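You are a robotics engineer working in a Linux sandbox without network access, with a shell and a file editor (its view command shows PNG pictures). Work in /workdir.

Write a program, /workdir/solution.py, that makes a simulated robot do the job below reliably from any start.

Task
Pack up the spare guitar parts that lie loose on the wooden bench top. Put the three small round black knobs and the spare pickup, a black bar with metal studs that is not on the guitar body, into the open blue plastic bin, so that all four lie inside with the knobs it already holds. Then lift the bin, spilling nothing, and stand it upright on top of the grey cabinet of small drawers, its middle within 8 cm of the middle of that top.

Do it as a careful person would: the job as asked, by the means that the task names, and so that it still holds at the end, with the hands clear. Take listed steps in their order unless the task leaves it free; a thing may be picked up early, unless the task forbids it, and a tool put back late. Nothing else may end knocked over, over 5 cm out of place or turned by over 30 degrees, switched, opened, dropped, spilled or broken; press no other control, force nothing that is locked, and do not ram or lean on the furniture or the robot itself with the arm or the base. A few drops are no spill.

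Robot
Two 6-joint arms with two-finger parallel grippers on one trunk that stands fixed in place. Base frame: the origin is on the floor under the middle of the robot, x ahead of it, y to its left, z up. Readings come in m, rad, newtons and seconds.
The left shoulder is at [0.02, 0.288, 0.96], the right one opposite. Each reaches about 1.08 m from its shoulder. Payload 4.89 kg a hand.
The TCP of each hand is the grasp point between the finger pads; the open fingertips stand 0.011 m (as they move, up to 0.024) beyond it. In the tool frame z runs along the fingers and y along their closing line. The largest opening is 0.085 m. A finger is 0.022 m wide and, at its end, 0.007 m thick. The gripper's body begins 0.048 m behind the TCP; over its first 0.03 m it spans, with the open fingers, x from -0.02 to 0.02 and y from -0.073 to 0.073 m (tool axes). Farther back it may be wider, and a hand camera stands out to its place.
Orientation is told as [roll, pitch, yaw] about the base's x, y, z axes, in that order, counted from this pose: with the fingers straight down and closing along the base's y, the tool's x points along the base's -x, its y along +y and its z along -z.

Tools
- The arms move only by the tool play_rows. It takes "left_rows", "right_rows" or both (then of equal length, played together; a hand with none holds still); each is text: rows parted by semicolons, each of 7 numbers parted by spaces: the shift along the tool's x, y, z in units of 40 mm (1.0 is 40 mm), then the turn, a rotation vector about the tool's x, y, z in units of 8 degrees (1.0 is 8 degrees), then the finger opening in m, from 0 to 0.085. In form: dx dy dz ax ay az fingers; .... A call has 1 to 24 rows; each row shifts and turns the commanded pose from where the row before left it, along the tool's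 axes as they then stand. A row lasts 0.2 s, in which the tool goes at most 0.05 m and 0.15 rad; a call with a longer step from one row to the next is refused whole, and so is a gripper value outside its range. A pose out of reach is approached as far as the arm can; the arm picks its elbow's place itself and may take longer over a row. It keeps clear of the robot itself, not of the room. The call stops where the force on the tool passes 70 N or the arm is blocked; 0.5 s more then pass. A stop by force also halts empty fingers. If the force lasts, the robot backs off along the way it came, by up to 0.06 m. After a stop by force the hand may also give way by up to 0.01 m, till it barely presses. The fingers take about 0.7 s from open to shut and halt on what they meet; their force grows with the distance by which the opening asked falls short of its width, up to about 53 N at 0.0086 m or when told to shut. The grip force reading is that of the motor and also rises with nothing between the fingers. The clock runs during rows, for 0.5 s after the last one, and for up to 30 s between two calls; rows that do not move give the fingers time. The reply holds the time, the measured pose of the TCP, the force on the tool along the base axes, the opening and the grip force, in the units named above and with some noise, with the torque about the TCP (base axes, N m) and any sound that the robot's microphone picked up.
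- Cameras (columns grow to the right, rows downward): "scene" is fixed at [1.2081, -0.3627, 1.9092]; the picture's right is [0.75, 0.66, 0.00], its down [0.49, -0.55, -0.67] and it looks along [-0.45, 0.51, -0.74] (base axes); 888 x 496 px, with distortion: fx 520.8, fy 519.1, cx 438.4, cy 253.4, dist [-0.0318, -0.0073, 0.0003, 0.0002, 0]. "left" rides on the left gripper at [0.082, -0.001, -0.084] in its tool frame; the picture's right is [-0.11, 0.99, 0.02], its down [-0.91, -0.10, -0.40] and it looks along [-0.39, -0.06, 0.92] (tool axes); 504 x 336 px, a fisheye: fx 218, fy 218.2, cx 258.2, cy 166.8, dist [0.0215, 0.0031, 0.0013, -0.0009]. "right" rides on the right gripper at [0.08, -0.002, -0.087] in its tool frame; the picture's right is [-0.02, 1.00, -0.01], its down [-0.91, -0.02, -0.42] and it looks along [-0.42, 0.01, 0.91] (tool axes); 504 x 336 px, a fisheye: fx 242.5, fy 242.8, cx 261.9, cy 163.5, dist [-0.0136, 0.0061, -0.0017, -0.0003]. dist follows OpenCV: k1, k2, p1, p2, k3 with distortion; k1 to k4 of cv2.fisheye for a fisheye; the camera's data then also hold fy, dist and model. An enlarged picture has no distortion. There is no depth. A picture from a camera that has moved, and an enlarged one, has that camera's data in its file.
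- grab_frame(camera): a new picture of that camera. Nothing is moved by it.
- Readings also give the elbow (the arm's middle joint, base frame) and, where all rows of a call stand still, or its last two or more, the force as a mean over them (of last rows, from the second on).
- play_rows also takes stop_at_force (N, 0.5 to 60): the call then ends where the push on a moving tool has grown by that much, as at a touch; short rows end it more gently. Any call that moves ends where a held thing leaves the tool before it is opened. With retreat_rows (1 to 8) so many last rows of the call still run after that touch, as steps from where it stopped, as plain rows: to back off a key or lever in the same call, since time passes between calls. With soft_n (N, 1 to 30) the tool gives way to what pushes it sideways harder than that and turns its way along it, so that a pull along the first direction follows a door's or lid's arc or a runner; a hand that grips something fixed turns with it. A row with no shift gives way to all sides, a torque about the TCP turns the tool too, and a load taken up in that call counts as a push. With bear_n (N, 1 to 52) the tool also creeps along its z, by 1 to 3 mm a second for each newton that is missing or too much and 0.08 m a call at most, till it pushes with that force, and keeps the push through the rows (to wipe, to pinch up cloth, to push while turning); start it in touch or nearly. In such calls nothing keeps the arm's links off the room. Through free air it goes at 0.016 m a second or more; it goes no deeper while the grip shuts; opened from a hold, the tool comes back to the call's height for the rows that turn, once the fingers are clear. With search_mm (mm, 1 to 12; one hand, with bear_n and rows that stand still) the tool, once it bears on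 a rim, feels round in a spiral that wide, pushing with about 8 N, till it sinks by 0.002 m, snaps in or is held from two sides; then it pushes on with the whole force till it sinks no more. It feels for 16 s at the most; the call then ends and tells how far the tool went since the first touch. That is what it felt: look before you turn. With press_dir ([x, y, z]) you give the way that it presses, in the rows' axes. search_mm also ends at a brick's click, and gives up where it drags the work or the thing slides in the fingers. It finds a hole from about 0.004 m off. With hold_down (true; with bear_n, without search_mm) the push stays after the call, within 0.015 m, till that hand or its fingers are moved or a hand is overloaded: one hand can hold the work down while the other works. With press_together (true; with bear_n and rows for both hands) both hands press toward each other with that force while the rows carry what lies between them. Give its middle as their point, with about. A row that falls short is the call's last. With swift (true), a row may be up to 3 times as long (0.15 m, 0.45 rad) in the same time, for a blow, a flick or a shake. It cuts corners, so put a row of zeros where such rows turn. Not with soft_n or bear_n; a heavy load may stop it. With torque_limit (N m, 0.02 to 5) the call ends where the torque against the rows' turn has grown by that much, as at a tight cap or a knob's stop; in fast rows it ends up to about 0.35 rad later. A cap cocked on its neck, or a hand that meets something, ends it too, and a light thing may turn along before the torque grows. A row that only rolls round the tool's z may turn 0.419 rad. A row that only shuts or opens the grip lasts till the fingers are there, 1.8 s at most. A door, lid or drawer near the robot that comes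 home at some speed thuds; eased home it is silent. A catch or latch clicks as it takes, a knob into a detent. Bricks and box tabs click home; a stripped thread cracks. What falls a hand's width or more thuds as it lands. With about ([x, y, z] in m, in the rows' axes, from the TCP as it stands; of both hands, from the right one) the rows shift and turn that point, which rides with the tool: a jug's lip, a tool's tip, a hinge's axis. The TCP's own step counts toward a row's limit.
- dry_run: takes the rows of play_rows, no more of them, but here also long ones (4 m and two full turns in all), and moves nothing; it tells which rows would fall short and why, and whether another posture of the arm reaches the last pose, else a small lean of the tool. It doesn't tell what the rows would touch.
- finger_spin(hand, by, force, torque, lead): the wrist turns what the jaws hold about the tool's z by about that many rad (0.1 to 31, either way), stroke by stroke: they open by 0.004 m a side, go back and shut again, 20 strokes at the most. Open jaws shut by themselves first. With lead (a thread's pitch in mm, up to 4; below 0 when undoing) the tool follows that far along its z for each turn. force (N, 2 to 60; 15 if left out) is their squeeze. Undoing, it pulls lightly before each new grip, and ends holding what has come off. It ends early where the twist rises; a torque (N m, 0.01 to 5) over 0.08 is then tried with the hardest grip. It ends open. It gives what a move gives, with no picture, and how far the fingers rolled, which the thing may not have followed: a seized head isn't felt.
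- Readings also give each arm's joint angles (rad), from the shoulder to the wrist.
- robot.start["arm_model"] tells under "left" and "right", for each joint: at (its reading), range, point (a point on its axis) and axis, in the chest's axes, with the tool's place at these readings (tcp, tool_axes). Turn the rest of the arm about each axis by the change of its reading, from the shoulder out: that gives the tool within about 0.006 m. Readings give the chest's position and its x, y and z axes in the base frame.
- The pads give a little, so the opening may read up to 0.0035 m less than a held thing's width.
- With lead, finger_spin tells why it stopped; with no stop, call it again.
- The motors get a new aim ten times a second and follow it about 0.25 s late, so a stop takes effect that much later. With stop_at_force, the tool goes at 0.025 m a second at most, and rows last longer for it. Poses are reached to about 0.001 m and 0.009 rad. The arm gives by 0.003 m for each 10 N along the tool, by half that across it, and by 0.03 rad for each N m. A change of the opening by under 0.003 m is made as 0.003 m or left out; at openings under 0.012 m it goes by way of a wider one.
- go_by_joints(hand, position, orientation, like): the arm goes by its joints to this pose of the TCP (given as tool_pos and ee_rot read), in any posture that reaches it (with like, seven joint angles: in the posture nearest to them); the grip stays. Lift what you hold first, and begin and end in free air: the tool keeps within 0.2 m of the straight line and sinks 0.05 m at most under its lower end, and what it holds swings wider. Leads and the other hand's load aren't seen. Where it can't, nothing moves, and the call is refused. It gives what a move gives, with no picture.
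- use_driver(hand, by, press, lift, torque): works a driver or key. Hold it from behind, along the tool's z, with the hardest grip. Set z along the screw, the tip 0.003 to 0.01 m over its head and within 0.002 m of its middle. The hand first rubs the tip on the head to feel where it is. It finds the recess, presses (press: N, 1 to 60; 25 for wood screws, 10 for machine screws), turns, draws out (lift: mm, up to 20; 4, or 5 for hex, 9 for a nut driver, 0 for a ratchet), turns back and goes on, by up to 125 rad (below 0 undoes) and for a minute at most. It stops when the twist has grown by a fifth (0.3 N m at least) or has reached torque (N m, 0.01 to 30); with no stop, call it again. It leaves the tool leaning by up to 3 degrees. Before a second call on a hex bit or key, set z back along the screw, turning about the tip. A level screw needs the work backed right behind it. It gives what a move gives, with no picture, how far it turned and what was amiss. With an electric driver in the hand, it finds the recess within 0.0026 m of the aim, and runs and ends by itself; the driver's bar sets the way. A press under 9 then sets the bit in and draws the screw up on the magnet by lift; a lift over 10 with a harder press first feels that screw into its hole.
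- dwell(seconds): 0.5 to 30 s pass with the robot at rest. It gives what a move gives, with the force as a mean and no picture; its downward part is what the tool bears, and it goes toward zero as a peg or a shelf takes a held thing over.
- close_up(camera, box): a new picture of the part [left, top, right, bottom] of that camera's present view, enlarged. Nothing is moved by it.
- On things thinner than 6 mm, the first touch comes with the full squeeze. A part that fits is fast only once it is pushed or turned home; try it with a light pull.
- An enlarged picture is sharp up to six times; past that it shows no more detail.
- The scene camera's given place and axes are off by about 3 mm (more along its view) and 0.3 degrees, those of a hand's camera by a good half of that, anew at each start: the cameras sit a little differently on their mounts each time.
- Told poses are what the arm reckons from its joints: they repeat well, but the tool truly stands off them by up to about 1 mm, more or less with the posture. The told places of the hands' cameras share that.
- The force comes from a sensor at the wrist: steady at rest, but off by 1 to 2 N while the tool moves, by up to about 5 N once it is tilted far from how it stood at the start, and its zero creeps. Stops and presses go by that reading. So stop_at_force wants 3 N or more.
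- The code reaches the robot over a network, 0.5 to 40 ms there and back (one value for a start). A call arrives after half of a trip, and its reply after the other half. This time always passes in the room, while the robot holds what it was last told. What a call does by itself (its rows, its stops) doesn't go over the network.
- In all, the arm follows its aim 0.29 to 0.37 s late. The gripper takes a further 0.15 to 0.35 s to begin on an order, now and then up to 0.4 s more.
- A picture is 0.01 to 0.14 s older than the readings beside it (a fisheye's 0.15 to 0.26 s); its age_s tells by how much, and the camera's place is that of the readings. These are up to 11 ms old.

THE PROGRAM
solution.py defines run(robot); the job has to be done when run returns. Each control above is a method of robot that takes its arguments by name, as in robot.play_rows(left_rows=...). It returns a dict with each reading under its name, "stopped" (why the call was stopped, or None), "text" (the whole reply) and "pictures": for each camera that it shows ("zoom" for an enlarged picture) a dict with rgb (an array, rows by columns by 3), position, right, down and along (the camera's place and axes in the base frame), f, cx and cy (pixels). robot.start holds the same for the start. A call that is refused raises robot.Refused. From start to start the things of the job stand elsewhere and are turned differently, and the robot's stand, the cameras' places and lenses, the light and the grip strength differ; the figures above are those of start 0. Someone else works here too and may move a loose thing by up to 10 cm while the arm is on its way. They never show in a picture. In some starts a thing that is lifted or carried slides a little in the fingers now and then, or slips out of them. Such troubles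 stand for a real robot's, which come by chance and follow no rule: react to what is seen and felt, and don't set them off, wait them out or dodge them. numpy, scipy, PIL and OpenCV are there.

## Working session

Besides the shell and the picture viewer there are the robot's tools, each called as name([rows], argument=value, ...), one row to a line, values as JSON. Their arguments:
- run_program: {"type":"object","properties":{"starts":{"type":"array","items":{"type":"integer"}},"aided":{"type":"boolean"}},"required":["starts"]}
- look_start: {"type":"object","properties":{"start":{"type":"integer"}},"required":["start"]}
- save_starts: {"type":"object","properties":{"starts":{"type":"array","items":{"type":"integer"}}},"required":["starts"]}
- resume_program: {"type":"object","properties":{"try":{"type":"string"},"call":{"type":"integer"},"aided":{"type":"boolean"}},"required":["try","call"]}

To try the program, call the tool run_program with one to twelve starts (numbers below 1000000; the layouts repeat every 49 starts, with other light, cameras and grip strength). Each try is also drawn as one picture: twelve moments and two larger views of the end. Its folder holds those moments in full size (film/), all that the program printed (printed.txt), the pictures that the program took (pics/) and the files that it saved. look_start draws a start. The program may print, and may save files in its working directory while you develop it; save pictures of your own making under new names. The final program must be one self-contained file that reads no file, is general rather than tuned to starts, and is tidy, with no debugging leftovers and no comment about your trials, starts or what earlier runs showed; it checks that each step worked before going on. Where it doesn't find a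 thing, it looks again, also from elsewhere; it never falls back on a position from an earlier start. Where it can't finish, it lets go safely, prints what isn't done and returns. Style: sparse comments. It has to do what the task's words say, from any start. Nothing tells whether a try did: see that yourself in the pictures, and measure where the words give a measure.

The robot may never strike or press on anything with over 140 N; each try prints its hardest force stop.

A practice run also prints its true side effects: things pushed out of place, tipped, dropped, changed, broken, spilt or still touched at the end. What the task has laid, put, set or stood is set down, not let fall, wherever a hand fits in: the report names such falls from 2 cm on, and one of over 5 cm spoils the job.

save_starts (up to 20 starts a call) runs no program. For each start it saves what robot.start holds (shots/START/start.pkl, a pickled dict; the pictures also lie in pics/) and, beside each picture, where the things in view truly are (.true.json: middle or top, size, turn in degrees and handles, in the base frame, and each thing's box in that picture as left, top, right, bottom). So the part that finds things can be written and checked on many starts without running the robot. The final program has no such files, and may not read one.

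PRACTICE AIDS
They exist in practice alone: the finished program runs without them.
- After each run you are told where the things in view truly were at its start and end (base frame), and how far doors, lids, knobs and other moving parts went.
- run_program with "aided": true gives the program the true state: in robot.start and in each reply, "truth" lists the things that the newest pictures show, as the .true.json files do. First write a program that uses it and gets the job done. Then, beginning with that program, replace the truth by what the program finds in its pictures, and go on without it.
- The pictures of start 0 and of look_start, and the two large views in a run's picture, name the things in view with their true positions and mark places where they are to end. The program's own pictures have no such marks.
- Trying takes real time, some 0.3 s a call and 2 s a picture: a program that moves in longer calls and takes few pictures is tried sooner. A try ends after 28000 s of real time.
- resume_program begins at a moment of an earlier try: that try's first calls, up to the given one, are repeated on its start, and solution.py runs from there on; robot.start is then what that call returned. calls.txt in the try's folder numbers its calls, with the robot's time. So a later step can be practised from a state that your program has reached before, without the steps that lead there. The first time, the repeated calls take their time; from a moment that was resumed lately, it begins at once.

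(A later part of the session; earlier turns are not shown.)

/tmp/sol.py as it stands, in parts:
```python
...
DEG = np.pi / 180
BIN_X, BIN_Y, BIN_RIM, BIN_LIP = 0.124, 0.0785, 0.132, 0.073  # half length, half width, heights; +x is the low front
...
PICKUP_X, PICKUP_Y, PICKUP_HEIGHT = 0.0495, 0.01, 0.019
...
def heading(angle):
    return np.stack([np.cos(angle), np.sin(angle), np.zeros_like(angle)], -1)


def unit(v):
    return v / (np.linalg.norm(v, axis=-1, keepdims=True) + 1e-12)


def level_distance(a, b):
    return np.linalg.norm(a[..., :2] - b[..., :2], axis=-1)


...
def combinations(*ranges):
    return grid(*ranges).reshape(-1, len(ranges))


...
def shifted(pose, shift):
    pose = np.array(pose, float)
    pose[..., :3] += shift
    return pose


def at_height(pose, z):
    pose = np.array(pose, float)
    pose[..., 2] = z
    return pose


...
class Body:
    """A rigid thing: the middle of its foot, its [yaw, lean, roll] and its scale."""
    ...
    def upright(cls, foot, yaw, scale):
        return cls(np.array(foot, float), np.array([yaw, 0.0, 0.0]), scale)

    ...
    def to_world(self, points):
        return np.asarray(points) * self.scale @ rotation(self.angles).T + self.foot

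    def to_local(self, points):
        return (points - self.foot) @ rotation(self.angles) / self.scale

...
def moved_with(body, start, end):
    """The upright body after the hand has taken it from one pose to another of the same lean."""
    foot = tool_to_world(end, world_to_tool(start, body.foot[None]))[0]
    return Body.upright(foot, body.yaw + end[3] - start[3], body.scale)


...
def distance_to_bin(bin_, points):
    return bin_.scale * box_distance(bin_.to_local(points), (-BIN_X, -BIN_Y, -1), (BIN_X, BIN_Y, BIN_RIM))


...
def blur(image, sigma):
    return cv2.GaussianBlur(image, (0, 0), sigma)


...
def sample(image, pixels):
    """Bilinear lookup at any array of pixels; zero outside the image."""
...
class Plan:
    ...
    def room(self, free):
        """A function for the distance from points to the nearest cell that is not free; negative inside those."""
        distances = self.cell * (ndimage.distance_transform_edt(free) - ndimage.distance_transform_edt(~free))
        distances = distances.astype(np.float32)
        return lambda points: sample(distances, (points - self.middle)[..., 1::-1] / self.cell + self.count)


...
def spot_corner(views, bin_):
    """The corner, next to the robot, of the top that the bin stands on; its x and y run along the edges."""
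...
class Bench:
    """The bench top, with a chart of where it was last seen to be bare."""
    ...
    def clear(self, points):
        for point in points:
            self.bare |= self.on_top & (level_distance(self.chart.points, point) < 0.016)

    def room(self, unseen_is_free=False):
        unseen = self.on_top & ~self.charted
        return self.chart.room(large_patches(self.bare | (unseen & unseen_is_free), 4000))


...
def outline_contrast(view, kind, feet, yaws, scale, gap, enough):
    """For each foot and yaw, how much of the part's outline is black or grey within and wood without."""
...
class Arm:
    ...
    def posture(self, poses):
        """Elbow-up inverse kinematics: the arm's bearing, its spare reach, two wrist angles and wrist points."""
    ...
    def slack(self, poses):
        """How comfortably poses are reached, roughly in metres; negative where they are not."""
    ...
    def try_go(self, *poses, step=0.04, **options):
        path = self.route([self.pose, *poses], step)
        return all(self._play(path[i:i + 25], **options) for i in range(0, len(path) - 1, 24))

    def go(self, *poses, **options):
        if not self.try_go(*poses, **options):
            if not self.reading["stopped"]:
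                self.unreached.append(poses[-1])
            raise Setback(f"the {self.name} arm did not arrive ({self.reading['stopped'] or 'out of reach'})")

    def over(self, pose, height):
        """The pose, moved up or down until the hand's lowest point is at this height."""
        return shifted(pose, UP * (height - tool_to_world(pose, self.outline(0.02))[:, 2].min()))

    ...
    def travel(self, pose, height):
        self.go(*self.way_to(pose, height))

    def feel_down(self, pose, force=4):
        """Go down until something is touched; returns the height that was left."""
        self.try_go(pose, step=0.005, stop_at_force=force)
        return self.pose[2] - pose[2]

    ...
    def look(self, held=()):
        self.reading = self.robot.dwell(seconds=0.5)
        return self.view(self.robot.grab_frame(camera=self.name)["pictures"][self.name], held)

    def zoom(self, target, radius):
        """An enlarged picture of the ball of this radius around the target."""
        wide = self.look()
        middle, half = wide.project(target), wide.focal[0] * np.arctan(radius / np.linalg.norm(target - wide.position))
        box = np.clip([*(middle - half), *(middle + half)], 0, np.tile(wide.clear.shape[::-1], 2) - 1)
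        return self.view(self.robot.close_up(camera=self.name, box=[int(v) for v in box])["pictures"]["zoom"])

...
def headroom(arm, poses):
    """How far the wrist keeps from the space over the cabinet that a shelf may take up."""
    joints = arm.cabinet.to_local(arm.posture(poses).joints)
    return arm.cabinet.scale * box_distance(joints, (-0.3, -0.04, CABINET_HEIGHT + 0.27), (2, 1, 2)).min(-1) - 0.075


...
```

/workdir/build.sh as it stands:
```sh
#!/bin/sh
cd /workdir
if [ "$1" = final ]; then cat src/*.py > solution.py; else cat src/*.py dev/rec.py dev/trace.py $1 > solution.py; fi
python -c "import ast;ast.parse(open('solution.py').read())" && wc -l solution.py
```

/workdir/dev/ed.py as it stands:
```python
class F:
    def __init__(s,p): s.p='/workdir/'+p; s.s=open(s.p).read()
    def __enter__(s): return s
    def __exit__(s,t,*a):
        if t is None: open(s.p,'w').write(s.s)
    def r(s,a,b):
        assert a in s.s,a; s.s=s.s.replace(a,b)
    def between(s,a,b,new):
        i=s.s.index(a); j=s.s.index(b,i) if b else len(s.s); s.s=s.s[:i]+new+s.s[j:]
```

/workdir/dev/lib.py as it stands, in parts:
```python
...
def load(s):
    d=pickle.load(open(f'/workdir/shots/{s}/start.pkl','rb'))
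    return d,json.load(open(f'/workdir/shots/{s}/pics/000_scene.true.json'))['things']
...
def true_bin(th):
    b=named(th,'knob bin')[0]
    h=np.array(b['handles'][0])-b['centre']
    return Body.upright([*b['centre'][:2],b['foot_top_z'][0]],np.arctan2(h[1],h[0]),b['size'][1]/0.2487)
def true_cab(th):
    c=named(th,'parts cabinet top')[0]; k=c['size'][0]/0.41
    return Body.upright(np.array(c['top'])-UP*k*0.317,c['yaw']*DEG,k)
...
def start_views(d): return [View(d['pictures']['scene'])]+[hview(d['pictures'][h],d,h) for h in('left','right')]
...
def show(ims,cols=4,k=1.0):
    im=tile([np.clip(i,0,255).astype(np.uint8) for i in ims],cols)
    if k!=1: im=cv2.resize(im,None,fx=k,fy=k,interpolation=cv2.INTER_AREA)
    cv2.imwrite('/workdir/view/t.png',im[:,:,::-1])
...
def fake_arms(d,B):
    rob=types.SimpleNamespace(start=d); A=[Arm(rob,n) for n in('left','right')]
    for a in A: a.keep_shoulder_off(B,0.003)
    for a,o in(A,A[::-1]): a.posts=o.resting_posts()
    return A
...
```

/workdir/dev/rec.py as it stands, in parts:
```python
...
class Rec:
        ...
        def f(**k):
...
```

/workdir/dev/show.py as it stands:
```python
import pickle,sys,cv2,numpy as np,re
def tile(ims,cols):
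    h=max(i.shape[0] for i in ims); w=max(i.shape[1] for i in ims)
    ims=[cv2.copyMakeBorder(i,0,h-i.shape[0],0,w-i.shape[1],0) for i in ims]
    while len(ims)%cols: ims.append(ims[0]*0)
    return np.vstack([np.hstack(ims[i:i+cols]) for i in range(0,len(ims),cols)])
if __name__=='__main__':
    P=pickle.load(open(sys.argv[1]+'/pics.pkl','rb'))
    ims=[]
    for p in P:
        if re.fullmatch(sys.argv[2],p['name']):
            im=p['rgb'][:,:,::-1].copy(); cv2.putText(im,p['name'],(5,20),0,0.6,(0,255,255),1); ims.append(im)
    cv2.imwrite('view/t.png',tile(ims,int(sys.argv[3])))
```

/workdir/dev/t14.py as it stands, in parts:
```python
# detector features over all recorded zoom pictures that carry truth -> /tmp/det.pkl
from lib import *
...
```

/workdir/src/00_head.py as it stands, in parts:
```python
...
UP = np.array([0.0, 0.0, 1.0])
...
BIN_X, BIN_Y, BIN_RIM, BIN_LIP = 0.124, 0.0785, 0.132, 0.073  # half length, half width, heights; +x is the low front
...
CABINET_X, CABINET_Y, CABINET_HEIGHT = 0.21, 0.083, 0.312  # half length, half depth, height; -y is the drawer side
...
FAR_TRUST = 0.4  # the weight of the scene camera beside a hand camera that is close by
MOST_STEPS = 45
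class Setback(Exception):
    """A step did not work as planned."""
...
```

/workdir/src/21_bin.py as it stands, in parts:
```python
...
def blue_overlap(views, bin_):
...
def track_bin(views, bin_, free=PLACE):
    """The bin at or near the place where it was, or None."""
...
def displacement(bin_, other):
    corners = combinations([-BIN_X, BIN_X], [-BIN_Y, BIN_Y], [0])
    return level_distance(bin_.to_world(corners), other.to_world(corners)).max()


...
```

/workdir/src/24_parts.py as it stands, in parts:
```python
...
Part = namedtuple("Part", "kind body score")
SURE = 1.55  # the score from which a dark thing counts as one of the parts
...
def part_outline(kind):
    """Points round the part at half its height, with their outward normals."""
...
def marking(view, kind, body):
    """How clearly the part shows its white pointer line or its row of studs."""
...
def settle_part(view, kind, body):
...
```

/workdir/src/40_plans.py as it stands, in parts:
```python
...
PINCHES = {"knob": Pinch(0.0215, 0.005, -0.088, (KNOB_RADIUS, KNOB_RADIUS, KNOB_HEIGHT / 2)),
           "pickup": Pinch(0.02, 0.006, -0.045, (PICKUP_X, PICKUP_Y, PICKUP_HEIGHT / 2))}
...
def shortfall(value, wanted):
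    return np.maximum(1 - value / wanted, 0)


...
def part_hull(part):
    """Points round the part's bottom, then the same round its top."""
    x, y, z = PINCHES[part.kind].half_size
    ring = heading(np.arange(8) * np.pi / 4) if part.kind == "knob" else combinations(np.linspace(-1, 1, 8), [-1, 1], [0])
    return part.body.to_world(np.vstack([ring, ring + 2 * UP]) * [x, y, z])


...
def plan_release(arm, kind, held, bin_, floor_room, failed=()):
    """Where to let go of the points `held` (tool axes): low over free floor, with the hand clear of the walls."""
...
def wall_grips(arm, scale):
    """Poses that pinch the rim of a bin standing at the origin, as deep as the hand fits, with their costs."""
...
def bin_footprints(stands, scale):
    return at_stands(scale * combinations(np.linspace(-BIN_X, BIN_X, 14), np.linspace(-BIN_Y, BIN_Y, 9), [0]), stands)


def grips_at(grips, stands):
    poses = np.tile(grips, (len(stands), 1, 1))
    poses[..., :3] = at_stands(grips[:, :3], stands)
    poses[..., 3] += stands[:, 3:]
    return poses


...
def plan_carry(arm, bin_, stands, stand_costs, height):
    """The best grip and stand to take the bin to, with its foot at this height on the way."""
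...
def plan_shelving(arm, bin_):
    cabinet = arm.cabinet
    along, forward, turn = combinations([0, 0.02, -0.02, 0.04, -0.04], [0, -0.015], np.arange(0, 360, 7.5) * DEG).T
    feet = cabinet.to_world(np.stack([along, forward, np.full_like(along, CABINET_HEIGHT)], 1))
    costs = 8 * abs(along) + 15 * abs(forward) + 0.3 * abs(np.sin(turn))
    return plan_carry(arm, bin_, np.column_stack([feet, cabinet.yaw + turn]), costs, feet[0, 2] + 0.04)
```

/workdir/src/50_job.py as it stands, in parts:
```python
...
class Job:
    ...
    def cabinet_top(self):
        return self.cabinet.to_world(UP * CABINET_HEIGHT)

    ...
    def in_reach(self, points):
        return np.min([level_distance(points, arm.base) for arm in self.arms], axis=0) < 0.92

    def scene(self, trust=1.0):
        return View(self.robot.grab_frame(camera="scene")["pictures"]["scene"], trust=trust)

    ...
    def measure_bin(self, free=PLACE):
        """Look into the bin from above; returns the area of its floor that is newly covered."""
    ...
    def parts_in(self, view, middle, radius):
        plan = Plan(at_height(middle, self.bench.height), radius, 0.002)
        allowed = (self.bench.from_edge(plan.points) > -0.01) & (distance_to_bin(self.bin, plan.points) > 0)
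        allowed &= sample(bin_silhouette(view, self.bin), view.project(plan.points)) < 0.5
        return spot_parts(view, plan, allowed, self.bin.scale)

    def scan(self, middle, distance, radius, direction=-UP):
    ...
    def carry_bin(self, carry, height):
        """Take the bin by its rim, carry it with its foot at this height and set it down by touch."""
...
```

View /workdir/view/t.png

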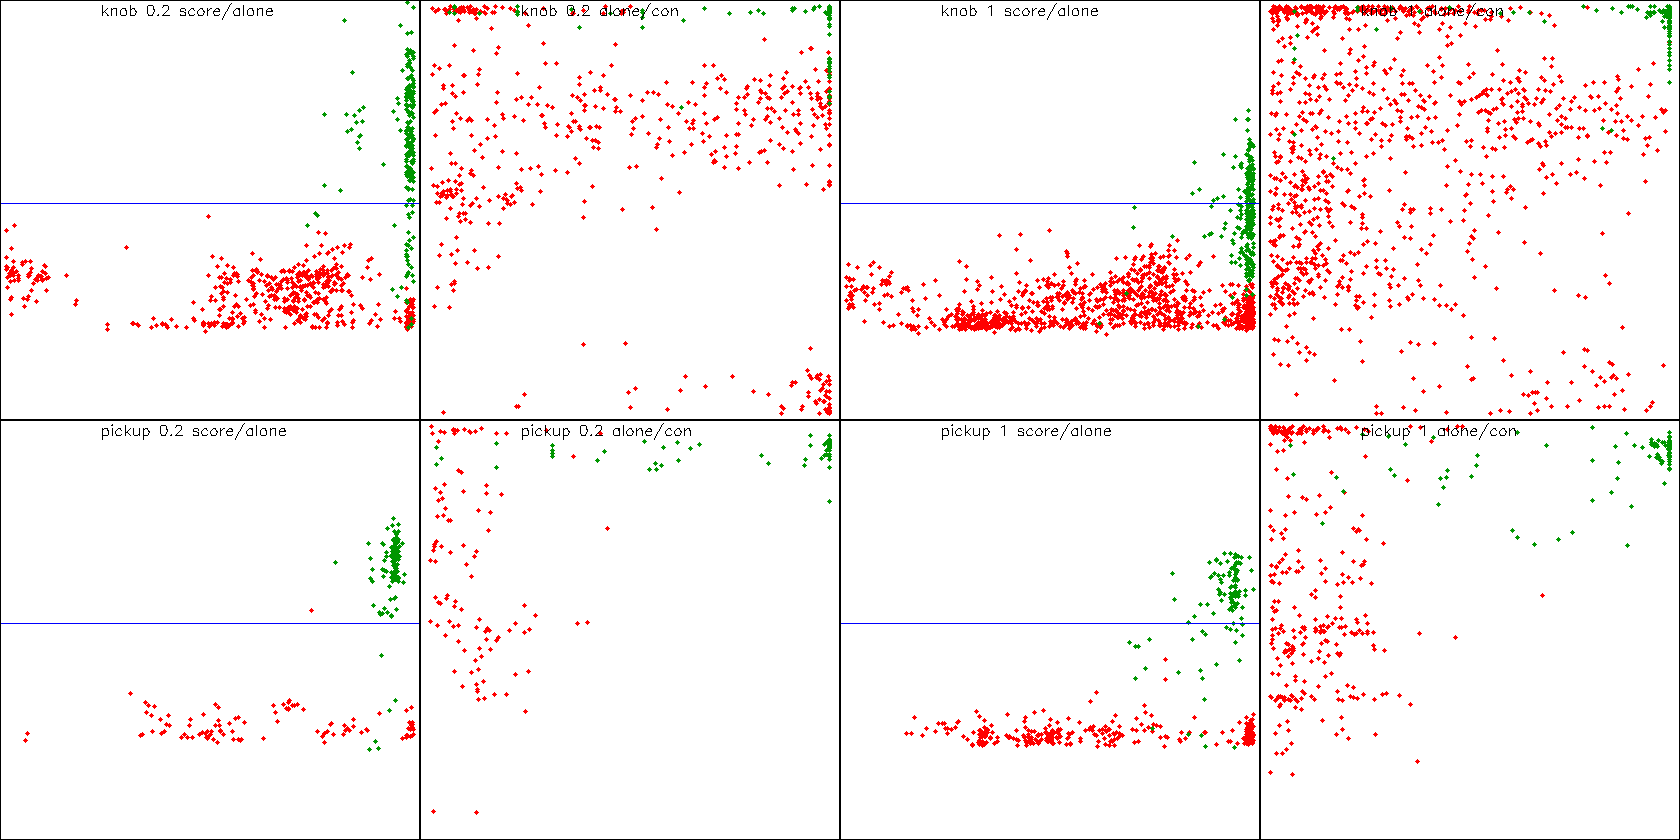

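```bash
cd /workdir/dev; cat > t15.py <<'E'
from lib import *
R=[r for r in pickle.load(open('/tmp/det.pkl','rb')) if r['label']!='miss']
for r in R:
    r['a']=r['alone'][1:4].mean(); r['s']=r['con']+r['mark']+np.interp(r['a'],[0.5,0.85,0.96],[-0.4,0,0.5])
ims=[]
def add(L,n=24):
    seen=[]; k=0
    for r in L:
        key=(r['run'].split('start')[1],r['foot'])
        if sum(a==key[0] and level_distance(b,key[1])<0.01 for a,b in seen)>1: continue
        seen.append(key)
        im=cv2.resize(r['img'],(130,130),interpolation=cv2.INTER_CUBIC)
        cv2.putText(im,'c%.2f m%.2f a%.2f'%(r['con'],r['mark'],r['a']),(1,10),0,.38,(255,255,255)); cv2.putText(im,'%s %.2f %s:%d'%(r['label'],r['s'],r['run'].replace('start','')[1:],r['i']),(1,126),0,.4,(255,255,0)); ims.append(im); k+=1
        if k==n: break
    ims.extend([np.zeros((130,130,3),np.uint8)]*(n-k))
add(sorted([r for r in R if r['label']=='T' and r['kind']=='knob' and r['r']<.2],key=lambda r:r['s']))
add(sorted([r for r in R if r['label']=='F' and r['kind']=='knob' and r['r']<.2],key=lambda r:-r['s']))
add(sorted([r for r in R if r['label']=='F' and r['kind']=='knob' and r['r']>.2],key=lambda r:-r['s']))
add(sorted([r for r in R if r['label']=='T' and r['kind']=='pickup'],key=lambda r:r['s']),12)
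add(sorted([r for r in R if r['label']=='F' and r['kind']=='pickup'],key=lambda r:-r['s']),12)
show(ims,12)
E
python t15.py
```

```text
(no output)
```

View /workdir/view/t.png

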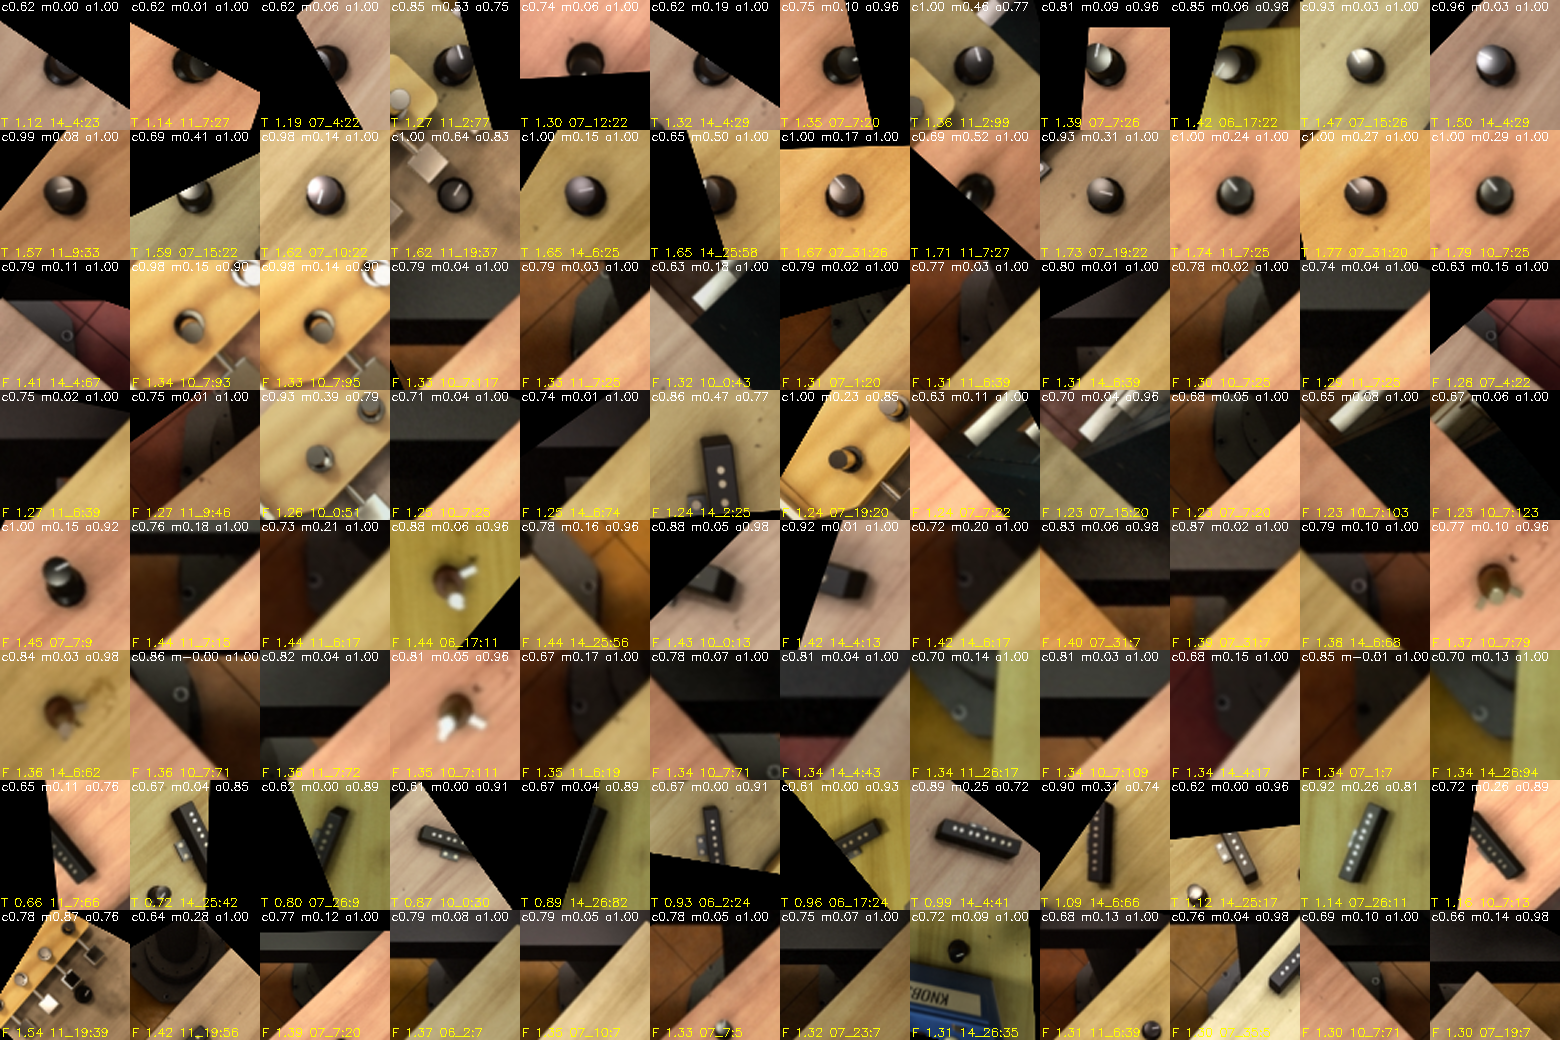

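```bash
cd /workdir/dev; python - <<'E'
s=open('t15.py').read()
s=s.replace("""    r['a']=r['alone'][1:4].mean(); r['s']=r['con']+r['mark']+np.interp(r['a'],[0.5,0.85,0.96],[-0.4,0,0.5])
""","""    r['a']=r['alone'][1:4].mean(); r['f']=r['con']
    if r['kind']=='knob':
        k=K.setdefault(r['run'],None) or true_bin(load(int(r['run'].split('start')[1]))[1]).scale; K[r['run']]=k
        v=types.SimpleNamespace(rgb=r['img'].astype(np.float32),pixel_size=lambda p:0.001,project=lambda p:p[...,1::-1]*1000+40,sees=lambda q:sample(r['img'].max(-1).astype(np.float32),q)>0)
        r['f']=outline_contrast(v,'knob',np.zeros((1,3)),np.zeros(1),k,0.002,0.6)[0,0]
    r['s']=r['f']+r['mark']+np.interp(r['a'],[0.4,0.75,0.9,0.97],[-0.4,0,0,0.55])
""").replace("for r in R:\n    r['a']","K={}\nfor r in R:\n    r['a']").replace("'c%.2f m%.2f a%.2f'%(r['con']","'f%.2f m%.2f a%.2f'%(r['f']")
s=s.replace("r['label']=='T' and r['kind']=='knob' and r['r']<.2]","r['label']=='T' and r['kind']=='knob' and r['r']<.2 and r['img'][20:60,20:60].max(-1).min()>0]")
s=s[:s.index("add(sorted([r for r in R if r['label']=='T' and r['kind']=='pickup']")]+"""add(sorted([r for r in R if r['label']=='T' and r['kind']=='knob' and r['r']>.2 and r['img'][20:60,20:60].max(-1).min()>0],key=lambda r:r['s']),12)
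show(ims,12)
"""
s=s.replace("def add(L,n=24)","def add(L,n=12)")
open('t15.py','w').write(s)
E
python t15.py
```

```text
(no output)
```

View /workdir/view/t.png

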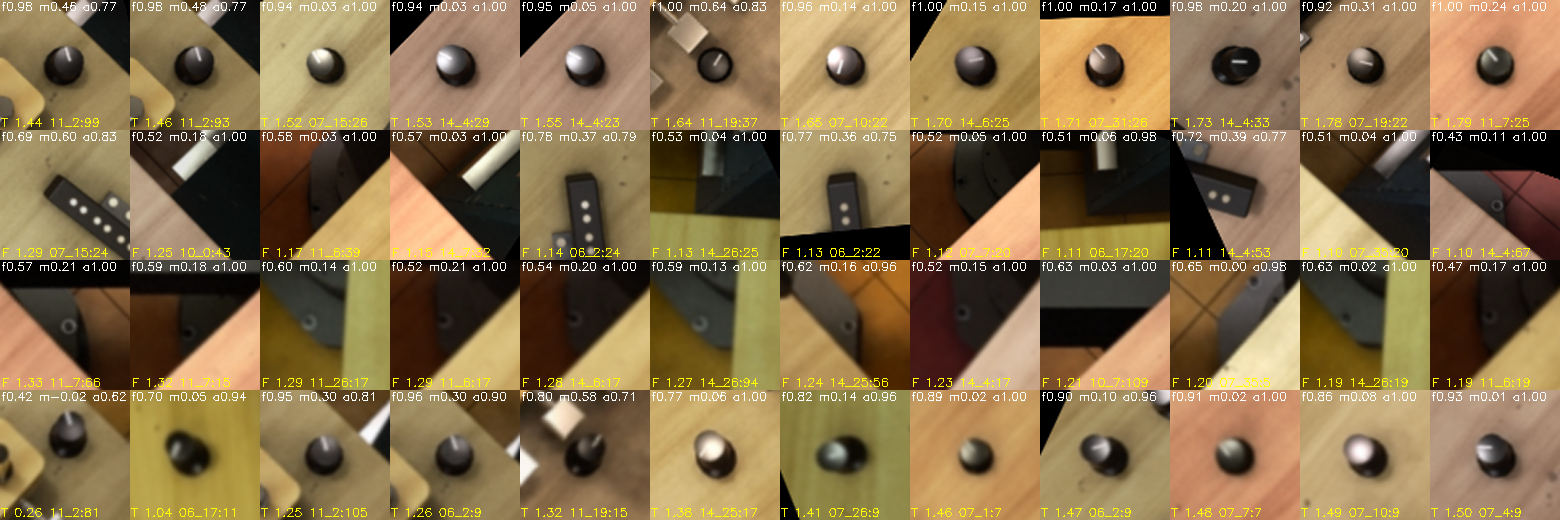

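```bash
cd /workdir/dev; python - <<'E'
from ed import F
with F('src/24_parts.py') as f:
    f.r('SURE = 1.55  # the score from which a dark thing counts as one of the parts',
        'WORTH_A_LOOK, SURE = 0.5, 1.3  # scores of how much a dark thing is like one of the parts')
    f.between('    wood = (~allowed','BIN_FLOOR = Plan','''    ground = ((light > 0.4) & (tint < 0.06)) | (rgb[..., 2] > 1.15 * rgb[..., :2].max(-1))
    dark = blur(light, 0.004 / plan.cell) < 0.68
    feet = plan.points[seen & allowed & dark & (blur(np.float32(ground & seen), 0.02 / plan.cell) > 0.27)]
    parts, taken = [], np.zeros(len(feet), bool)
    for kind, yaws in (("pickup", np.arange(0, 180, 6) * DEG), ("knob", np.zeros(1))) if len(feet) else ():
        scores = outline_contrast(view, kind, feet, yaws, scale, 0.0045, 0.6)
        scores[taken] = 0
        while scores.max() > 0.6:
            place, turn = np.unravel_index(scores.argmax(), scores.shape)
            body = settle_part(view, kind, Body.upright(feet[place], yaws[turn], scale))
            fit = outline_contrast(view, kind, body.foot[None], [body.yaw], scale, 0.002, 0.6).item()
            parts.append(Part(kind, body, 2 * fit - 1 + min(marking(view, kind, body), 0.8)))
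            scores[level_distance(feet, feet[place]) < (0.016 if kind == "knob" else 0.04)] = 0
            if kind == "pickup" and fit > 0.7:
                taken |= (abs(body.to_local(feet)) < [PICKUP_X, PICKUP_Y + 0.003, 1]).all(1)
    return parts


def with_credit_for_place(part, room, earlier_room=None):
    """Glare, or lying on another face, hides a part's markings; lying alone, or where nothing was, makes up for it."""
    points, normals = part_outline(part.kind)
    alone = np.mean([room(part.body.to_world(points + gap * normals)) > 0 for gap in (0.012, 0.016, 0.02)])
    new = earlier_room is not None and earlier_room(part.body.foot) > 0.006
    return part._replace(score=part.score + np.interp(alone, [0.4, 0.75, 0.88, 0.95], [-0.4, 0, 0, 0.55]) + 1.1 * new)


''')
with F('src/21_bin.py') as f:
    f.r("    if share > 0.4 and blue_overlap(views, fit) > 0.7:\n        return fit","    if share > 0.85 and blue_overlap(views, fit) > 0.7:\n        return fit")
    f.r('''def spot_bin(views):''','''def moved_bin(views, bin_):
    """The bin at a new place if that explains the pictures clearly better than the old one, else None."""
    seen = track_bin(views, bin_)
    if seen and displacement(seen, bin_) > 0.012 and blue_overlap(views, seen) > blue_overlap(views, bin_) + 0.05:
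        return seen
    return None


def spot_bin(views):''')
with F('src/40_plans.py') as f:
    f.between("    spots = [(-way * short","    bin_, hand = Body","""    spots = [(-way * short, side * y, np.arccos(way), 70, 8 * short)
             for side in (-1, 1) for way in (-1, 1) for short in (0, 0.02, 0.035, 0.05)]
    spots += [(-x, 0, way * np.pi / 2, 20, 1.5) for way in (-1, 1)]  # the back wall needs a steep grip to bear the lever
""")
    f.r("for *place, yaw, cost in spots:\n        for lean in np.arange(0, 71, 5) * DEG:","for *place, yaw, most_lean, cost in spots:\n        for lean in np.arange(0, most_lean + 1, 5) * DEG:")
E
cat t12.py; cat > a.py <<'E'
from lib import *
d,th=load(0); b=true_bin(th); rob=types.SimpleNamespace(start=d); a=Arm(rob,'left')
g,c=wall_grips(a,b.scale)
for p,k in list(zip(g,c))[:15]+list(zip(g,c))[-24:-9]: print((p[:3]*1000).round(),'depth %.0f'%((BIN_RIM*b.scale-p[2])*1000),(p[3:5]/DEG).round(),round(k,2))
E
python a.py
```

```text
from lib import *
from multiprocessing import Pool
def one(s):
    d,th=load(s); b=true_bin(th); c=true_cab(th); V=start_views(d); V[0].trust=0.4
    sb=spot_bin(V)
    B=Bench(spot_corner(V,b)); A=fake_arms(d,B)
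    for a in A: a.cabinet=c
    c.scale*=0.317/0.312
    k=plan_shelving(A[0],b)
    o='%2d %s | cor %s | %.1f'%(s,sb and err(sb,b),c.to_local(B.corner.foot)[:2].round(3),k.cost)
    if k.cost<99:
        g=b.to_local(k.start[:3])
        o+=' grip %s lean %2.0f end %s'%((g-[0,0,BIN_RIM]).round(3),k.start[4]/DEG,c.to_local(moved_with(b,k.start,k.end).foot)[:2].round(2))
    return ' '.join(o.split())
with Pool(2) as P: print('\n'.join(P.map(one,range(39))))
[  0. -71. 102.] depth 20 [180.   0.] 0.0
[  0. -71. 102.] depth 20 [180.   5.] 0.03
[  0. -71. 102.] depth 20 [180.  10.] 0.05
[  0. -71. 102.] depth 20 [180.  15.] 0.08
[  0. -71. 102.] depth 20 [180.  20.] 0.1
[  0. -71. 102.] depth 20 [180.  25.] 0.13
[  0. -71. 102.] depth 20 [180.  30.] 0.16
[  0. -71. 104.] depth 18 [180.  35.] 0.2
[  0. -71. 108.] depth 14 [180.  40.] 0.32
[  0. -71. 118.] depth 4 [180.  45.] 1.0
[ 20. -71. 102.] depth 20 [180.   0.] 0.16
[ 20. -71. 102.] depth 20 [180.   5.] 0.19
[ 20. -71. 102.] depth 20 [180.  10.] 0.21
[ 20. -71. 102.] depth 20 [180.  15.] 0.24
[ 20. -71. 102.] depth 20 [180.  20.] 0.26
[-50.  71. 102.] depth 20 [0. 5.] 0.43
[-50.  71. 102.] depth 20 [ 0. 10.] 0.45
[-50.  71. 102.] depth 20 [ 0. 15.] 0.48
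[-50.  71. 102.] depth 20 [ 0. 20.] 0.5
[-50.  71. 102.] depth 20 [ 0. 25.] 0.53
[-50.  71. 102.] depth 20 [ 0. 30.] 0.56
[-50.  71. 102.] depth 20 [ 0. 35.] 0.58
[-50.  71. 102.] depth 20 [ 0. 40.] 0.61
[-50.  71. 102.] depth 20 [ 0. 45.] 0.64
[-50.  71. 104.] depth 18 [ 0. 50.] 0.67
[-50.  71. 108.] depth 14 [ 0. 55.] 0.8
[-50.  71. 114.] depth 8 [ 0. 60.] 1.15
[-50.  71. 118.] depth 4 [ 0. 65.] 1.51
[-50.  71. 122.] depth 0 [ 0. 70.] 1.97
[-113.    0.  102.] depth 20 [-90.   0.] 1.5
```

```bash
cd /workdir/dev; grep -c 'WORTH_A_LOOK' ../src/24_parts.py; grep -c moved_bin ../src/21_bin.py ../src/50_job.py; python - <<'E'
from ed import F
with F('src/40_plans.py') as f:
    f.r("def plan_carry(arm, bin_, stands, stand_costs, height):","def plan_carry(arm, bin_, stands, stand_costs, height, failed=()):")
    f.r("""    ends = grips_at(grips, stands)
""","""    ends = grips_at(grips, stands)
    for pose in failed:
        costs += 0.6 * (level_distance(pose, starts) < 0.01) * (abs(starts[:, 4] - pose[4]) < 8 * DEG)
""")
    f.r("def plan_shelving(arm, bin_):","def plan_shelving(arm, bin_, height, failed=()):")
    f.r("costs, feet[0, 2] + 0.04)","costs, height, failed)")
with F('src/50_job.py') as f:
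    f.r("self.leads, self.dismissed, self.failed_picks = [], [], []","self.leads, self.dismissed, self.failed_picks, self.failed_carries = [], [], [], []")
    f.r("""        self.room_before_loss = None

""","""        self.room_before_loss = None
        self.clearance = 0.04  # of the carried bin over the cabinet

""")
    f.between("        parts = [part for part in self.parts_in(view, middle, radius * 1.1)","        self.leads += parts","""        room, missing = self.bench.room(unseen_is_free=True), self.to_pack & self.lost
        parts = [with_credit_for_place(part, room, self.room_before_loss if missing[part.kind] else None)
                 for part in self.parts_in(view, middle, radius * 1.1) if self.in_reach(part.body.foot)]
""")
    f.r("""            self.scan(spot, 0.44, 0.27)
""","""            self.scan(spot, 0.44, 0.27)
        if self.surveys > 1:
            sides = self.bin.to_world(heading(np.arange(4) * np.pi / 2) * [BIN_X + 0.05, BIN_Y + 0.05, 0])
            for spot in sides[self.in_reach(sides)]:
                self.scan(spot, 0.38, 0.2, 0.15 * unit(self.bin.foot - spot) - UP)
""")
    f.r("lead.score > 0.8","lead.score > WORTH_A_LOOK")
    f.r("""            for direction in (-UP, 0.25 * unit(place * [1, 1, 0]) - UP):
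""","""            for direction in (-UP, 0.25 * unit(self.bin.foot - place) - UP):
""")
    f.r("""                if not near:
                    break
                if max(near, key=by_score).score > SURE:
                    return max(near, key=by_score)
            self.dismissed += [part.body.foot for part in near]
""","""                if near and max(near, key=by_score).score > SURE:
                    return max(near, key=by_score)
            self.dismissed += [place] + [part.body.foot for part in near]
""")
    f.between("        above = arm.over(pose, self.safe_height)\n        arm.opening = 0.085","        opening = arm.opening = PINCHES","""        arm.opening = 0.085
        arm.travel(arm.over(pose, self.safe_height), self.safe_height)
        near = [other for other in self.parts_in(arm.zoom(place, 0.09), place, 0.06)
                if other.kind == part.kind and level_distance(other.body.foot, place) < 0.012
                and abs(np.sin(other.body.yaw - part.body.yaw)) < 0.15]
        if not near:
            self.failed_picks.append(pose)
            raise Setback(f"the {part.kind} is not where it was seen")
        pose = shifted(pose, 0.7 * (max(near, key=by_score).body.foot - place))
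        above = arm.over(pose, self.safe_height)
""")
    f.r("""        if arm.feel_down(pose) > 0.004:
            self.failed_picks""","""        arm.go(above)
        if arm.feel_down(pose) > 0.004:
            self.failed_picks""")
    f.between("            pose, expected = plan_release(","            short = arm.feel_down(pose, force=3)","""            pose = plan_release(arm, kind, held, self.bin, floor_room, failed).pose
            if pose is None:
                break
            arm.travel(arm.over(pose, self.safe_height - 0.01), self.safe_height - 0.01)
            moved = moved_bin([arm.look([held]), self.scene(FAR_TRUST)], self.bin)
            if moved:
                self.bin = moved
                continue
""")
    f.between('        """Count the part that was taken up',"            self.lost[kind] += 1",'''        """Count the part that was taken up if it left the hand at the bin and the bin has gained it."""
        at_bin = distance_to_bin(self.bin, at_height(self.arm.pose[:3], self.bench.height)) < 0.04
        room_before = self.bench.room(unseen_is_free=False)
        gained = self.measure_bin()
        kind, self.under_way = self.under_way, None
        x, y, _ = PINCHES[kind].half_size
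        if not at_bin or gained < 2 * x * y:
''')
    f.r("room_before = self.bench.room(unseen_is_free=False)","room_before = self.bench.room()")
    f.r("self.leads, self.room_before_loss = [], self.bench.room(unseen_is_free=True)","self.leads, self.room_before_loss = [], room_before")
    f.r("""        seen = track_bin([arm.look(), self.scene(FAR_TRUST)], self.bin)
        if seen and displacement(seen, self.bin) > 0.02:
""","""        if moved_bin([arm.look(), self.scene(FAR_TRUST)], self.bin):
""")
    f.r("""        _, arm, start, end = carry
""","""        _, arm, start, end = carry
        self.failed_carries.append(start)
""")
    f.r("""        arm.go(way[-1], step=0.0125, stop_at_force=12)
""","""        if not arm.try_go(way[-1], step=0.0125, stop_at_force=12):
            self.clearance = min(self.clearance + 0.015 * bool(arm.reading["stopped"]), 0.07)
            raise Setback("the bin did not arrive over its place")
""")
    f.r("""        self.bin = moved_with(self.bin, start, end)
""","""        self.bin = moved_with(self.bin, start, end)
        self.failed_carries.clear()
""")
    f.r("""        stands = stands[room > 0.008][np.argsort(effort[room > 0.008])]
""","""        stands, effort = stands[room > 0.008], effort[room > 0.008]
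        parts = [part_hull(lead) for lead in self.leads if lead.score > SURE and self.to_pack[lead.kind]]
        if parts:
            from_parts = spatial.KDTree(np.vstack(parts)).query(bin_footprints(stands, bin_.scale))[0].min(1)
            effort += 0.5 * shortfall(from_parts, 0.08)
        stands = stands[np.argsort(effort)]
""")
    f.r("carry = min((plan_carry(arm, bin_, stand[None], np.zeros(1), height) for arm in self.arms), key=by_cost)",
        "carry = min((plan_carry(arm, bin_, stand[None], np.zeros(1), height, self.failed_carries)\n                         for arm in self.arms), key=by_cost)")
    f.r("""            return min((plan_shelving(arm, bin_) for arm in self.arms), key=by_cost)

        carry""","""            return min((plan_shelving(arm, bin_, height, self.failed_carries) for arm in self.arms), key=by_cost)

        height = self.cabinet_top[2] + self.clearance
        carry""")
    f.r("self.carry_bin(carry, self.cabinet_top[2] + 0.04)","self.carry_bin(carry, height)")
    f.r("""        for _ in range(MOST_STEPS):
            try:""","""        setbacks = Counter()
        for _ in range(MOST_STEPS):
            try:""")
    f.r("""                if isinstance(setback, Impasse):""","""                setbacks[str(setback)] += 1
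                if isinstance(setback, Impasse) or setbacks[str(setback)] > MOST_REPEATS:""")
with F('src/00_head.py') as f:
    f.r("from scipy import ndimage, optimize","from scipy import ndimage, optimize, spatial")
    f.r("MOST_STEPS = 45","MOST_STEPS, MOST_REPEATS = 60, 6")
E
cat > t12.py <<'E'
from lib import *
from multiprocessing import Pool
def one(s):
    d,th=load(s); b=true_bin(th); c=true_cab(th); V=start_views(d)
    B=Bench(spot_corner(V,b)); A=fake_arms(d,B)
    for a in A: a.cabinet=c
    c.scale*=0.317/0.312
    h=c.to_world(UP*CABINET_HEIGHT)[2]+0.04
    k=plan_shelving(A[0],b,h)
    o='%2d %.1f'%(s,k.cost)
    def desc(k,b):
        g=b.to_local(k.start[:3]); return ' d%.0f lean %2.0f end %s'%((BIN_RIM-g[2])*1000,k.start[4]/DEG,c.to_local(moved_with(b,k.start,k.end).foot)[:2].round(2))
    if k.cost<99: o+=desc(k,b)
    if k.cost>2.2:
        alt=[Body.upright(B.corner.to_world([.2,.2,0]),y*DEG,b.scale) for y in range(0,360,45)]
        k,b=min(((plan_shelving(A[0],q,h),q) for q in alt),key=lambda x:x[0].cost); o+=' | shifted %.1f'%k.cost+(desc(k,b) if k.cost<99 else '')
    return ' '.join(o.split())
with Pool(2) as P: print('\n'.join(P.map(one,range(39))))
E
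export OMP_NUM_THREADS=1 OPENBLAS_NUM_THREADS=1; time python t12.py
```

```text
1
../src/21_bin.py:1
../src/50_job.py:0
0 0.6 d20 lean 50 end [0. 0.]
1 0.5 d22 lean 45 end [-0. -0.]
2 1.1 d14 lean 55 end [-0.02 -0. ]
3 1.5 d14 lean 55 end [-0.02 -0.01]
4 1.4 d14 lean 55 end [-0.02 -0.01]
5 0.7 d18 lean 40 end [0. 0.]
6 inf | shifted inf
7 1.4 d18 lean 50 end [-0.02 -0.02]
8 1.0 d14 lean 55 end [0. 0.]
9 2.2 d8 lean 60 end [0. 0.]
10 1.1 d14 lean 55 end [-0.02 0. ]
11 0.5 d22 lean 35 end [0. 0.]
12 1.9 d8 lean 60 end [-0.04 -0.02]
13 0.4 d23 lean 40 end [0. 0.]
14 1.1 d14 lean 55 end [0. 0.]
15 0.7 d22 lean 45 end [0. 0.]
16 1.3 d20 lean 50 end [0. 0.]
17 1.9 d8 lean 60 end [-0.04 -0.02]
18 0.4 d22 lean 40 end [0. 0.]
19 0.5 d22 lean 45 end [-0. 0.]
20 0.4 d20 lean 35 end [0. 0.]
21 1.6 d18 lean 50 end [-0.04 -0.02]
22 1.4 d14 lean 55 end [-0.02 -0.01]
23 0.7 d14 lean 55 end [0. 0.]
24 0.4 d23 lean 35 end [0. 0.]
25 inf | shifted 2.1 d8 lean 60 end [-0.04 -0.02]
26 1.1 d14 lean 55 end [-0.02 -0. ]
27 0.4 d23 lean 35 end [0. 0.]
28 0.4 d22 lean 45 end [0. 0.]
29 0.4 d23 lean 35 end [-0. 0.]
30 0.4 d23 lean 45 end [ 0. -0.]
31 1.4 d14 lean 55 end [-0.02 -0.02]
32 0.5 d21 lean 45 end [0. 0.]
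33 2.2 d8 lean 60 end [-0.04 -0.01]
34 0.8 d14 lean 55 end [0. 0.]
35 0.8 d14 lean 55 end [0. 0.]
36 2.1 d8 lean 60 end [-0.04 -0.01]
37 0.5 d18 lean 35 end [-0. -0.]
38 0.4 d23 lean 40 end [0. 0.]
real	0m33.324s
user	1m2.443s
sys	0m2.130s
```

```bash
cd /workdir/dev; cat > a.py <<'E'
from lib import *
D=[]
for s in range(39):
    d,th=load(s); c=true_cab(th); a=Arm(types.SimpleNamespace(start=d),'left'); t=c.to_world(UP*0.317)
    D.append((level_distance(t,a.base).round(3),s,(t[2]-a.base[2]).round(3),round(c.scale,3)))
print([tuple(map(float,x)) for x in sorted(D)[-8:]])
for s in (6,25,9):
    d,th=load(s); b=true_bin(th); c=true_cab(th); V=start_views(d)
    B=Bench(spot_corner(V,b)); A=fake_arms(d,B); a=A[0]; a.cabinet=c; c.scale*=0.317/0.312
    h=c.to_world(UP*CABINET_HEIGHT)[2]+0.04
    print(s,'base in cab',c.to_local(a.base).round(2))
    g,cost=wall_grips(a,b.scale)
    st=grips_at(g,np.array([[*b.foot,b.yaw]]))[0]; ss=np.minimum(a.slack(st),a.slack(shifted(st,UP*.06)))
    for al,fw in((0,0),(-.04,-.015),(-.02,-.03),(-.04,-.03),(-.03,-.04)):
        turn=np.arange(0,360,7.5)*DEG
        stands=np.column_stack([np.tile(c.to_world([al,fw,CABINET_HEIGHT]),(48,1)),c.yaw+turn]); e=grips_at(g,stands); ar=at_height(e,g[:,2]+h)
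        sl=np.min([a.slack(e),a.slack(ar),headroom(a,ar)],0)
        o=''
        for lean in (50,55,60,65):
            m=abs(g[:,4]-lean*DEG)<.01; i,j=np.unravel_index(sl[:,m].argmax(),sl[:,m].shape); p=ar[:,m][i,j]
            o+=' | %d: %.3f sp %.3f hr %.3f st %.3f'%(lean,sl[:,m].max(),a.posture(p).spare,headroom(a,p),ss[m].max())
        print(al,fw,o)
E
python a.py
```

```text
[(0.989, 22.0, 0.248, 0.998), (0.992, 17.0, 0.272, 1.012), (0.997, 6.0, 0.276, 1.017), (1.002, 3.0, 0.236, 0.993), (1.002, 33.0, 0.27, 1.012), (1.005, 12.0, 0.262, 1.0), (1.006, 36.0, 0.271, 1.02), (1.008, 16.0, 0.144, 0.917)]
6 base in cab [-0.45 -0.85  0.05]
0 0  | 50: -0.035 sp -0.027 hr 0.105 st 0.031 | 55: -0.020 sp -0.012 hr 0.120 st 0.024 | 60: -0.012 sp -0.004 hr 0.143 st 0.019 | 65: -0.005 sp 0.003 hr 0.156 st 0.013
-0.04 -0.015  | 50: -0.018 sp -0.010 hr 0.142 st 0.031 | 55: -0.010 sp 0.005 hr 0.155 st 0.024 | 60: -0.004 sp 0.008 hr 0.169 st 0.019 | 65: 0.003 sp 0.015 hr 0.180 st 0.013
-0.02 -0.03  | 50: -0.014 sp -0.001 hr 0.150 st 0.031 | 55: -0.003 sp 0.006 hr 0.171 st 0.024 | 60: 0.001 sp 0.009 hr 0.184 st 0.019 | 65: 0.007 sp 0.015 hr 0.195 st 0.013
-0.04 -0.03  | 50: -0.010 sp 0.001 hr 0.158 st 0.031 | 55: -0.002 sp 0.006 hr 0.174 st 0.024 | 60: 0.003 sp 0.015 hr 0.186 st 0.019 | 65: 0.007 sp 0.015 hr 0.192 st 0.013
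-0.03 -0.04  | 50: -0.006 sp 0.003 hr 0.169 st 0.031 | 55: -0.000 sp 0.008 hr 0.184 st 0.024 | 60: 0.007 sp 0.017 hr 0.196 st 0.019 | 65: 0.009 sp 0.027 hr 0.205 st 0.013
25 base in cab [-0.48 -0.82  0.04]
0 0  | 50: -0.031 sp -0.023 hr 0.089 st 0.005 | 55: -0.015 sp -0.007 hr 0.097 st -0.004 | 60: -0.001 sp 0.007 hr 0.104 st -0.013 | 65: 0.012 sp 0.020 hr 0.110 st -0.022
-0.04 -0.015  | 50: -0.004 sp 0.004 hr 0.121 st 0.005 | 55: 0.012 sp 0.020 hr 0.130 st -0.004 | 60: 0.026 sp 0.034 hr 0.138 st -0.013 | 65: 0.039 sp 0.047 hr 0.145 st -0.022
-0.02 -0.03  | 50: -0.001 sp 0.007 hr 0.120 st 0.005 | 55: 0.015 sp 0.023 hr 0.128 st -0.004 | 60: 0.029 sp 0.037 hr 0.135 st -0.013 | 65: 0.042 sp 0.050 hr 0.141 st -0.022
-0.04 -0.03  | 50: 0.006 sp 0.014 hr 0.137 st 0.005 | 55: 0.023 sp 0.031 hr 0.146 st -0.004 | 60: 0.037 sp 0.045 hr 0.154 st -0.013 | 65: 0.050 sp 0.058 hr 0.161 st -0.022
-0.03 -0.04  | 50: 0.009 sp 0.017 hr 0.131 st 0.005 | 55: 0.026 sp 0.034 hr 0.139 st -0.004 | 60: 0.040 sp 0.048 hr 0.145 st -0.013 | 65: 0.053 sp 0.061 hr 0.171 st -0.022
9 base in cab [-0.45 -0.84  0.06]
0 0  | 50: -0.014 sp 0.001 hr 0.120 st 0.036 | 55: -0.004 sp 0.007 hr 0.141 st 0.031 | 60: 0.002 sp 0.010 hr 0.154 st 0.026 | 65: 0.007 sp 0.015 hr 0.165 st 0.021
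-0.04 -0.015  | 50: -0.005 sp 0.010 hr 0.147 st 0.036 | 55: 0.002 sp 0.011 hr 0.159 st 0.031 | 60: 0.008 sp 0.019 hr 0.169 st 0.026 | 65: 0.010 sp 0.028 hr 0.178 st 0.021
-0.02 -0.03  | 50: 0.002 sp 0.011 hr 0.162 st 0.036 | 55: 0.004 sp 0.024 hr 0.175 st 0.031 | 60: 0.010 sp 0.018 hr 0.184 st 0.026 | 65: 0.012 sp 0.022 hr 0.179 st 0.021
-0.04 -0.03  | 50: -0.002 sp 0.006 hr 0.162 st 0.036 | 55: 0.007 sp 0.018 hr 0.174 st 0.031 | 60: 0.010 sp 0.028 hr 0.184 st 0.026 | 65: 0.014 sp 0.026 hr 0.184 st 0.021
-0.03 -0.04  | 50: 0.000 sp 0.022 hr 0.172 st 0.036 | 55: 0.011 sp 0.019 hr 0.184 st 0.031 | 60: 0.014 sp 0.030 hr 0.194 st 0.026 | 65: 0.018 sp 0.027 hr 0.191 st 0.021
```

```bash
cd /workdir/dev; python - <<'E'
from ed import F
with F('src/40_plans.py') as f:
    f.r("combinations([0, 0.02, -0.02, 0.04, -0.04], [0, -0.015], np.arange(0, 360, 7.5) * DEG).T","combinations(np.linspace(-0.04, 0.04, 5), [0, -0.015, -0.03], np.arange(0, 360, 5) * DEG).T")
s=open('t12.py').read().replace("range(39)","[int(x) for x in sys.argv[1:]] or range(39)").replace("if k.cost>2.2","if k.cost>1.9"); open('t12.py','w').write(s)
E
export OMP_NUM_THREADS=1 OPENBLAS_NUM_THREADS=1; time python t12.py 6 9 12 17 21 25 33 36; cd ..; ./build.sh
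```

```text
6 3.0 d8 lean 60 end [-0.02 -0.03] | shifted 3.4 d8 lean 60 end [-0.02 -0.03]
9 2.1 d14 lean 55 end [ 0. -0.02] | shifted 2.2 d18 lean 50 end [-0. -0.03]
12 1.9 d14 lean 55 end [-0.04 -0.03]
17 1.8 d14 lean 55 end [-0.04 -0.03]
21 1.6 d18 lean 50 end [-0.02 -0.03]
25 2.8 d18 lean 50 end [-0.04 -0.03] | shifted 2.0 d14 lean 55 end [-0.04 -0.03]
33 2.1 d14 lean 55 end [-0.04 -0.03] | shifted 1.9 d14 lean 55 end [-0.04 -0.03]
36 2.1 d14 lean 55 end [-0.04 -0.03] | shifted 2.1 d14 lean 55 end [-0.04 -0.03]
1657 solution.py
real	0m57.733s
user	1m32.757s
sys	0m4.706s
```

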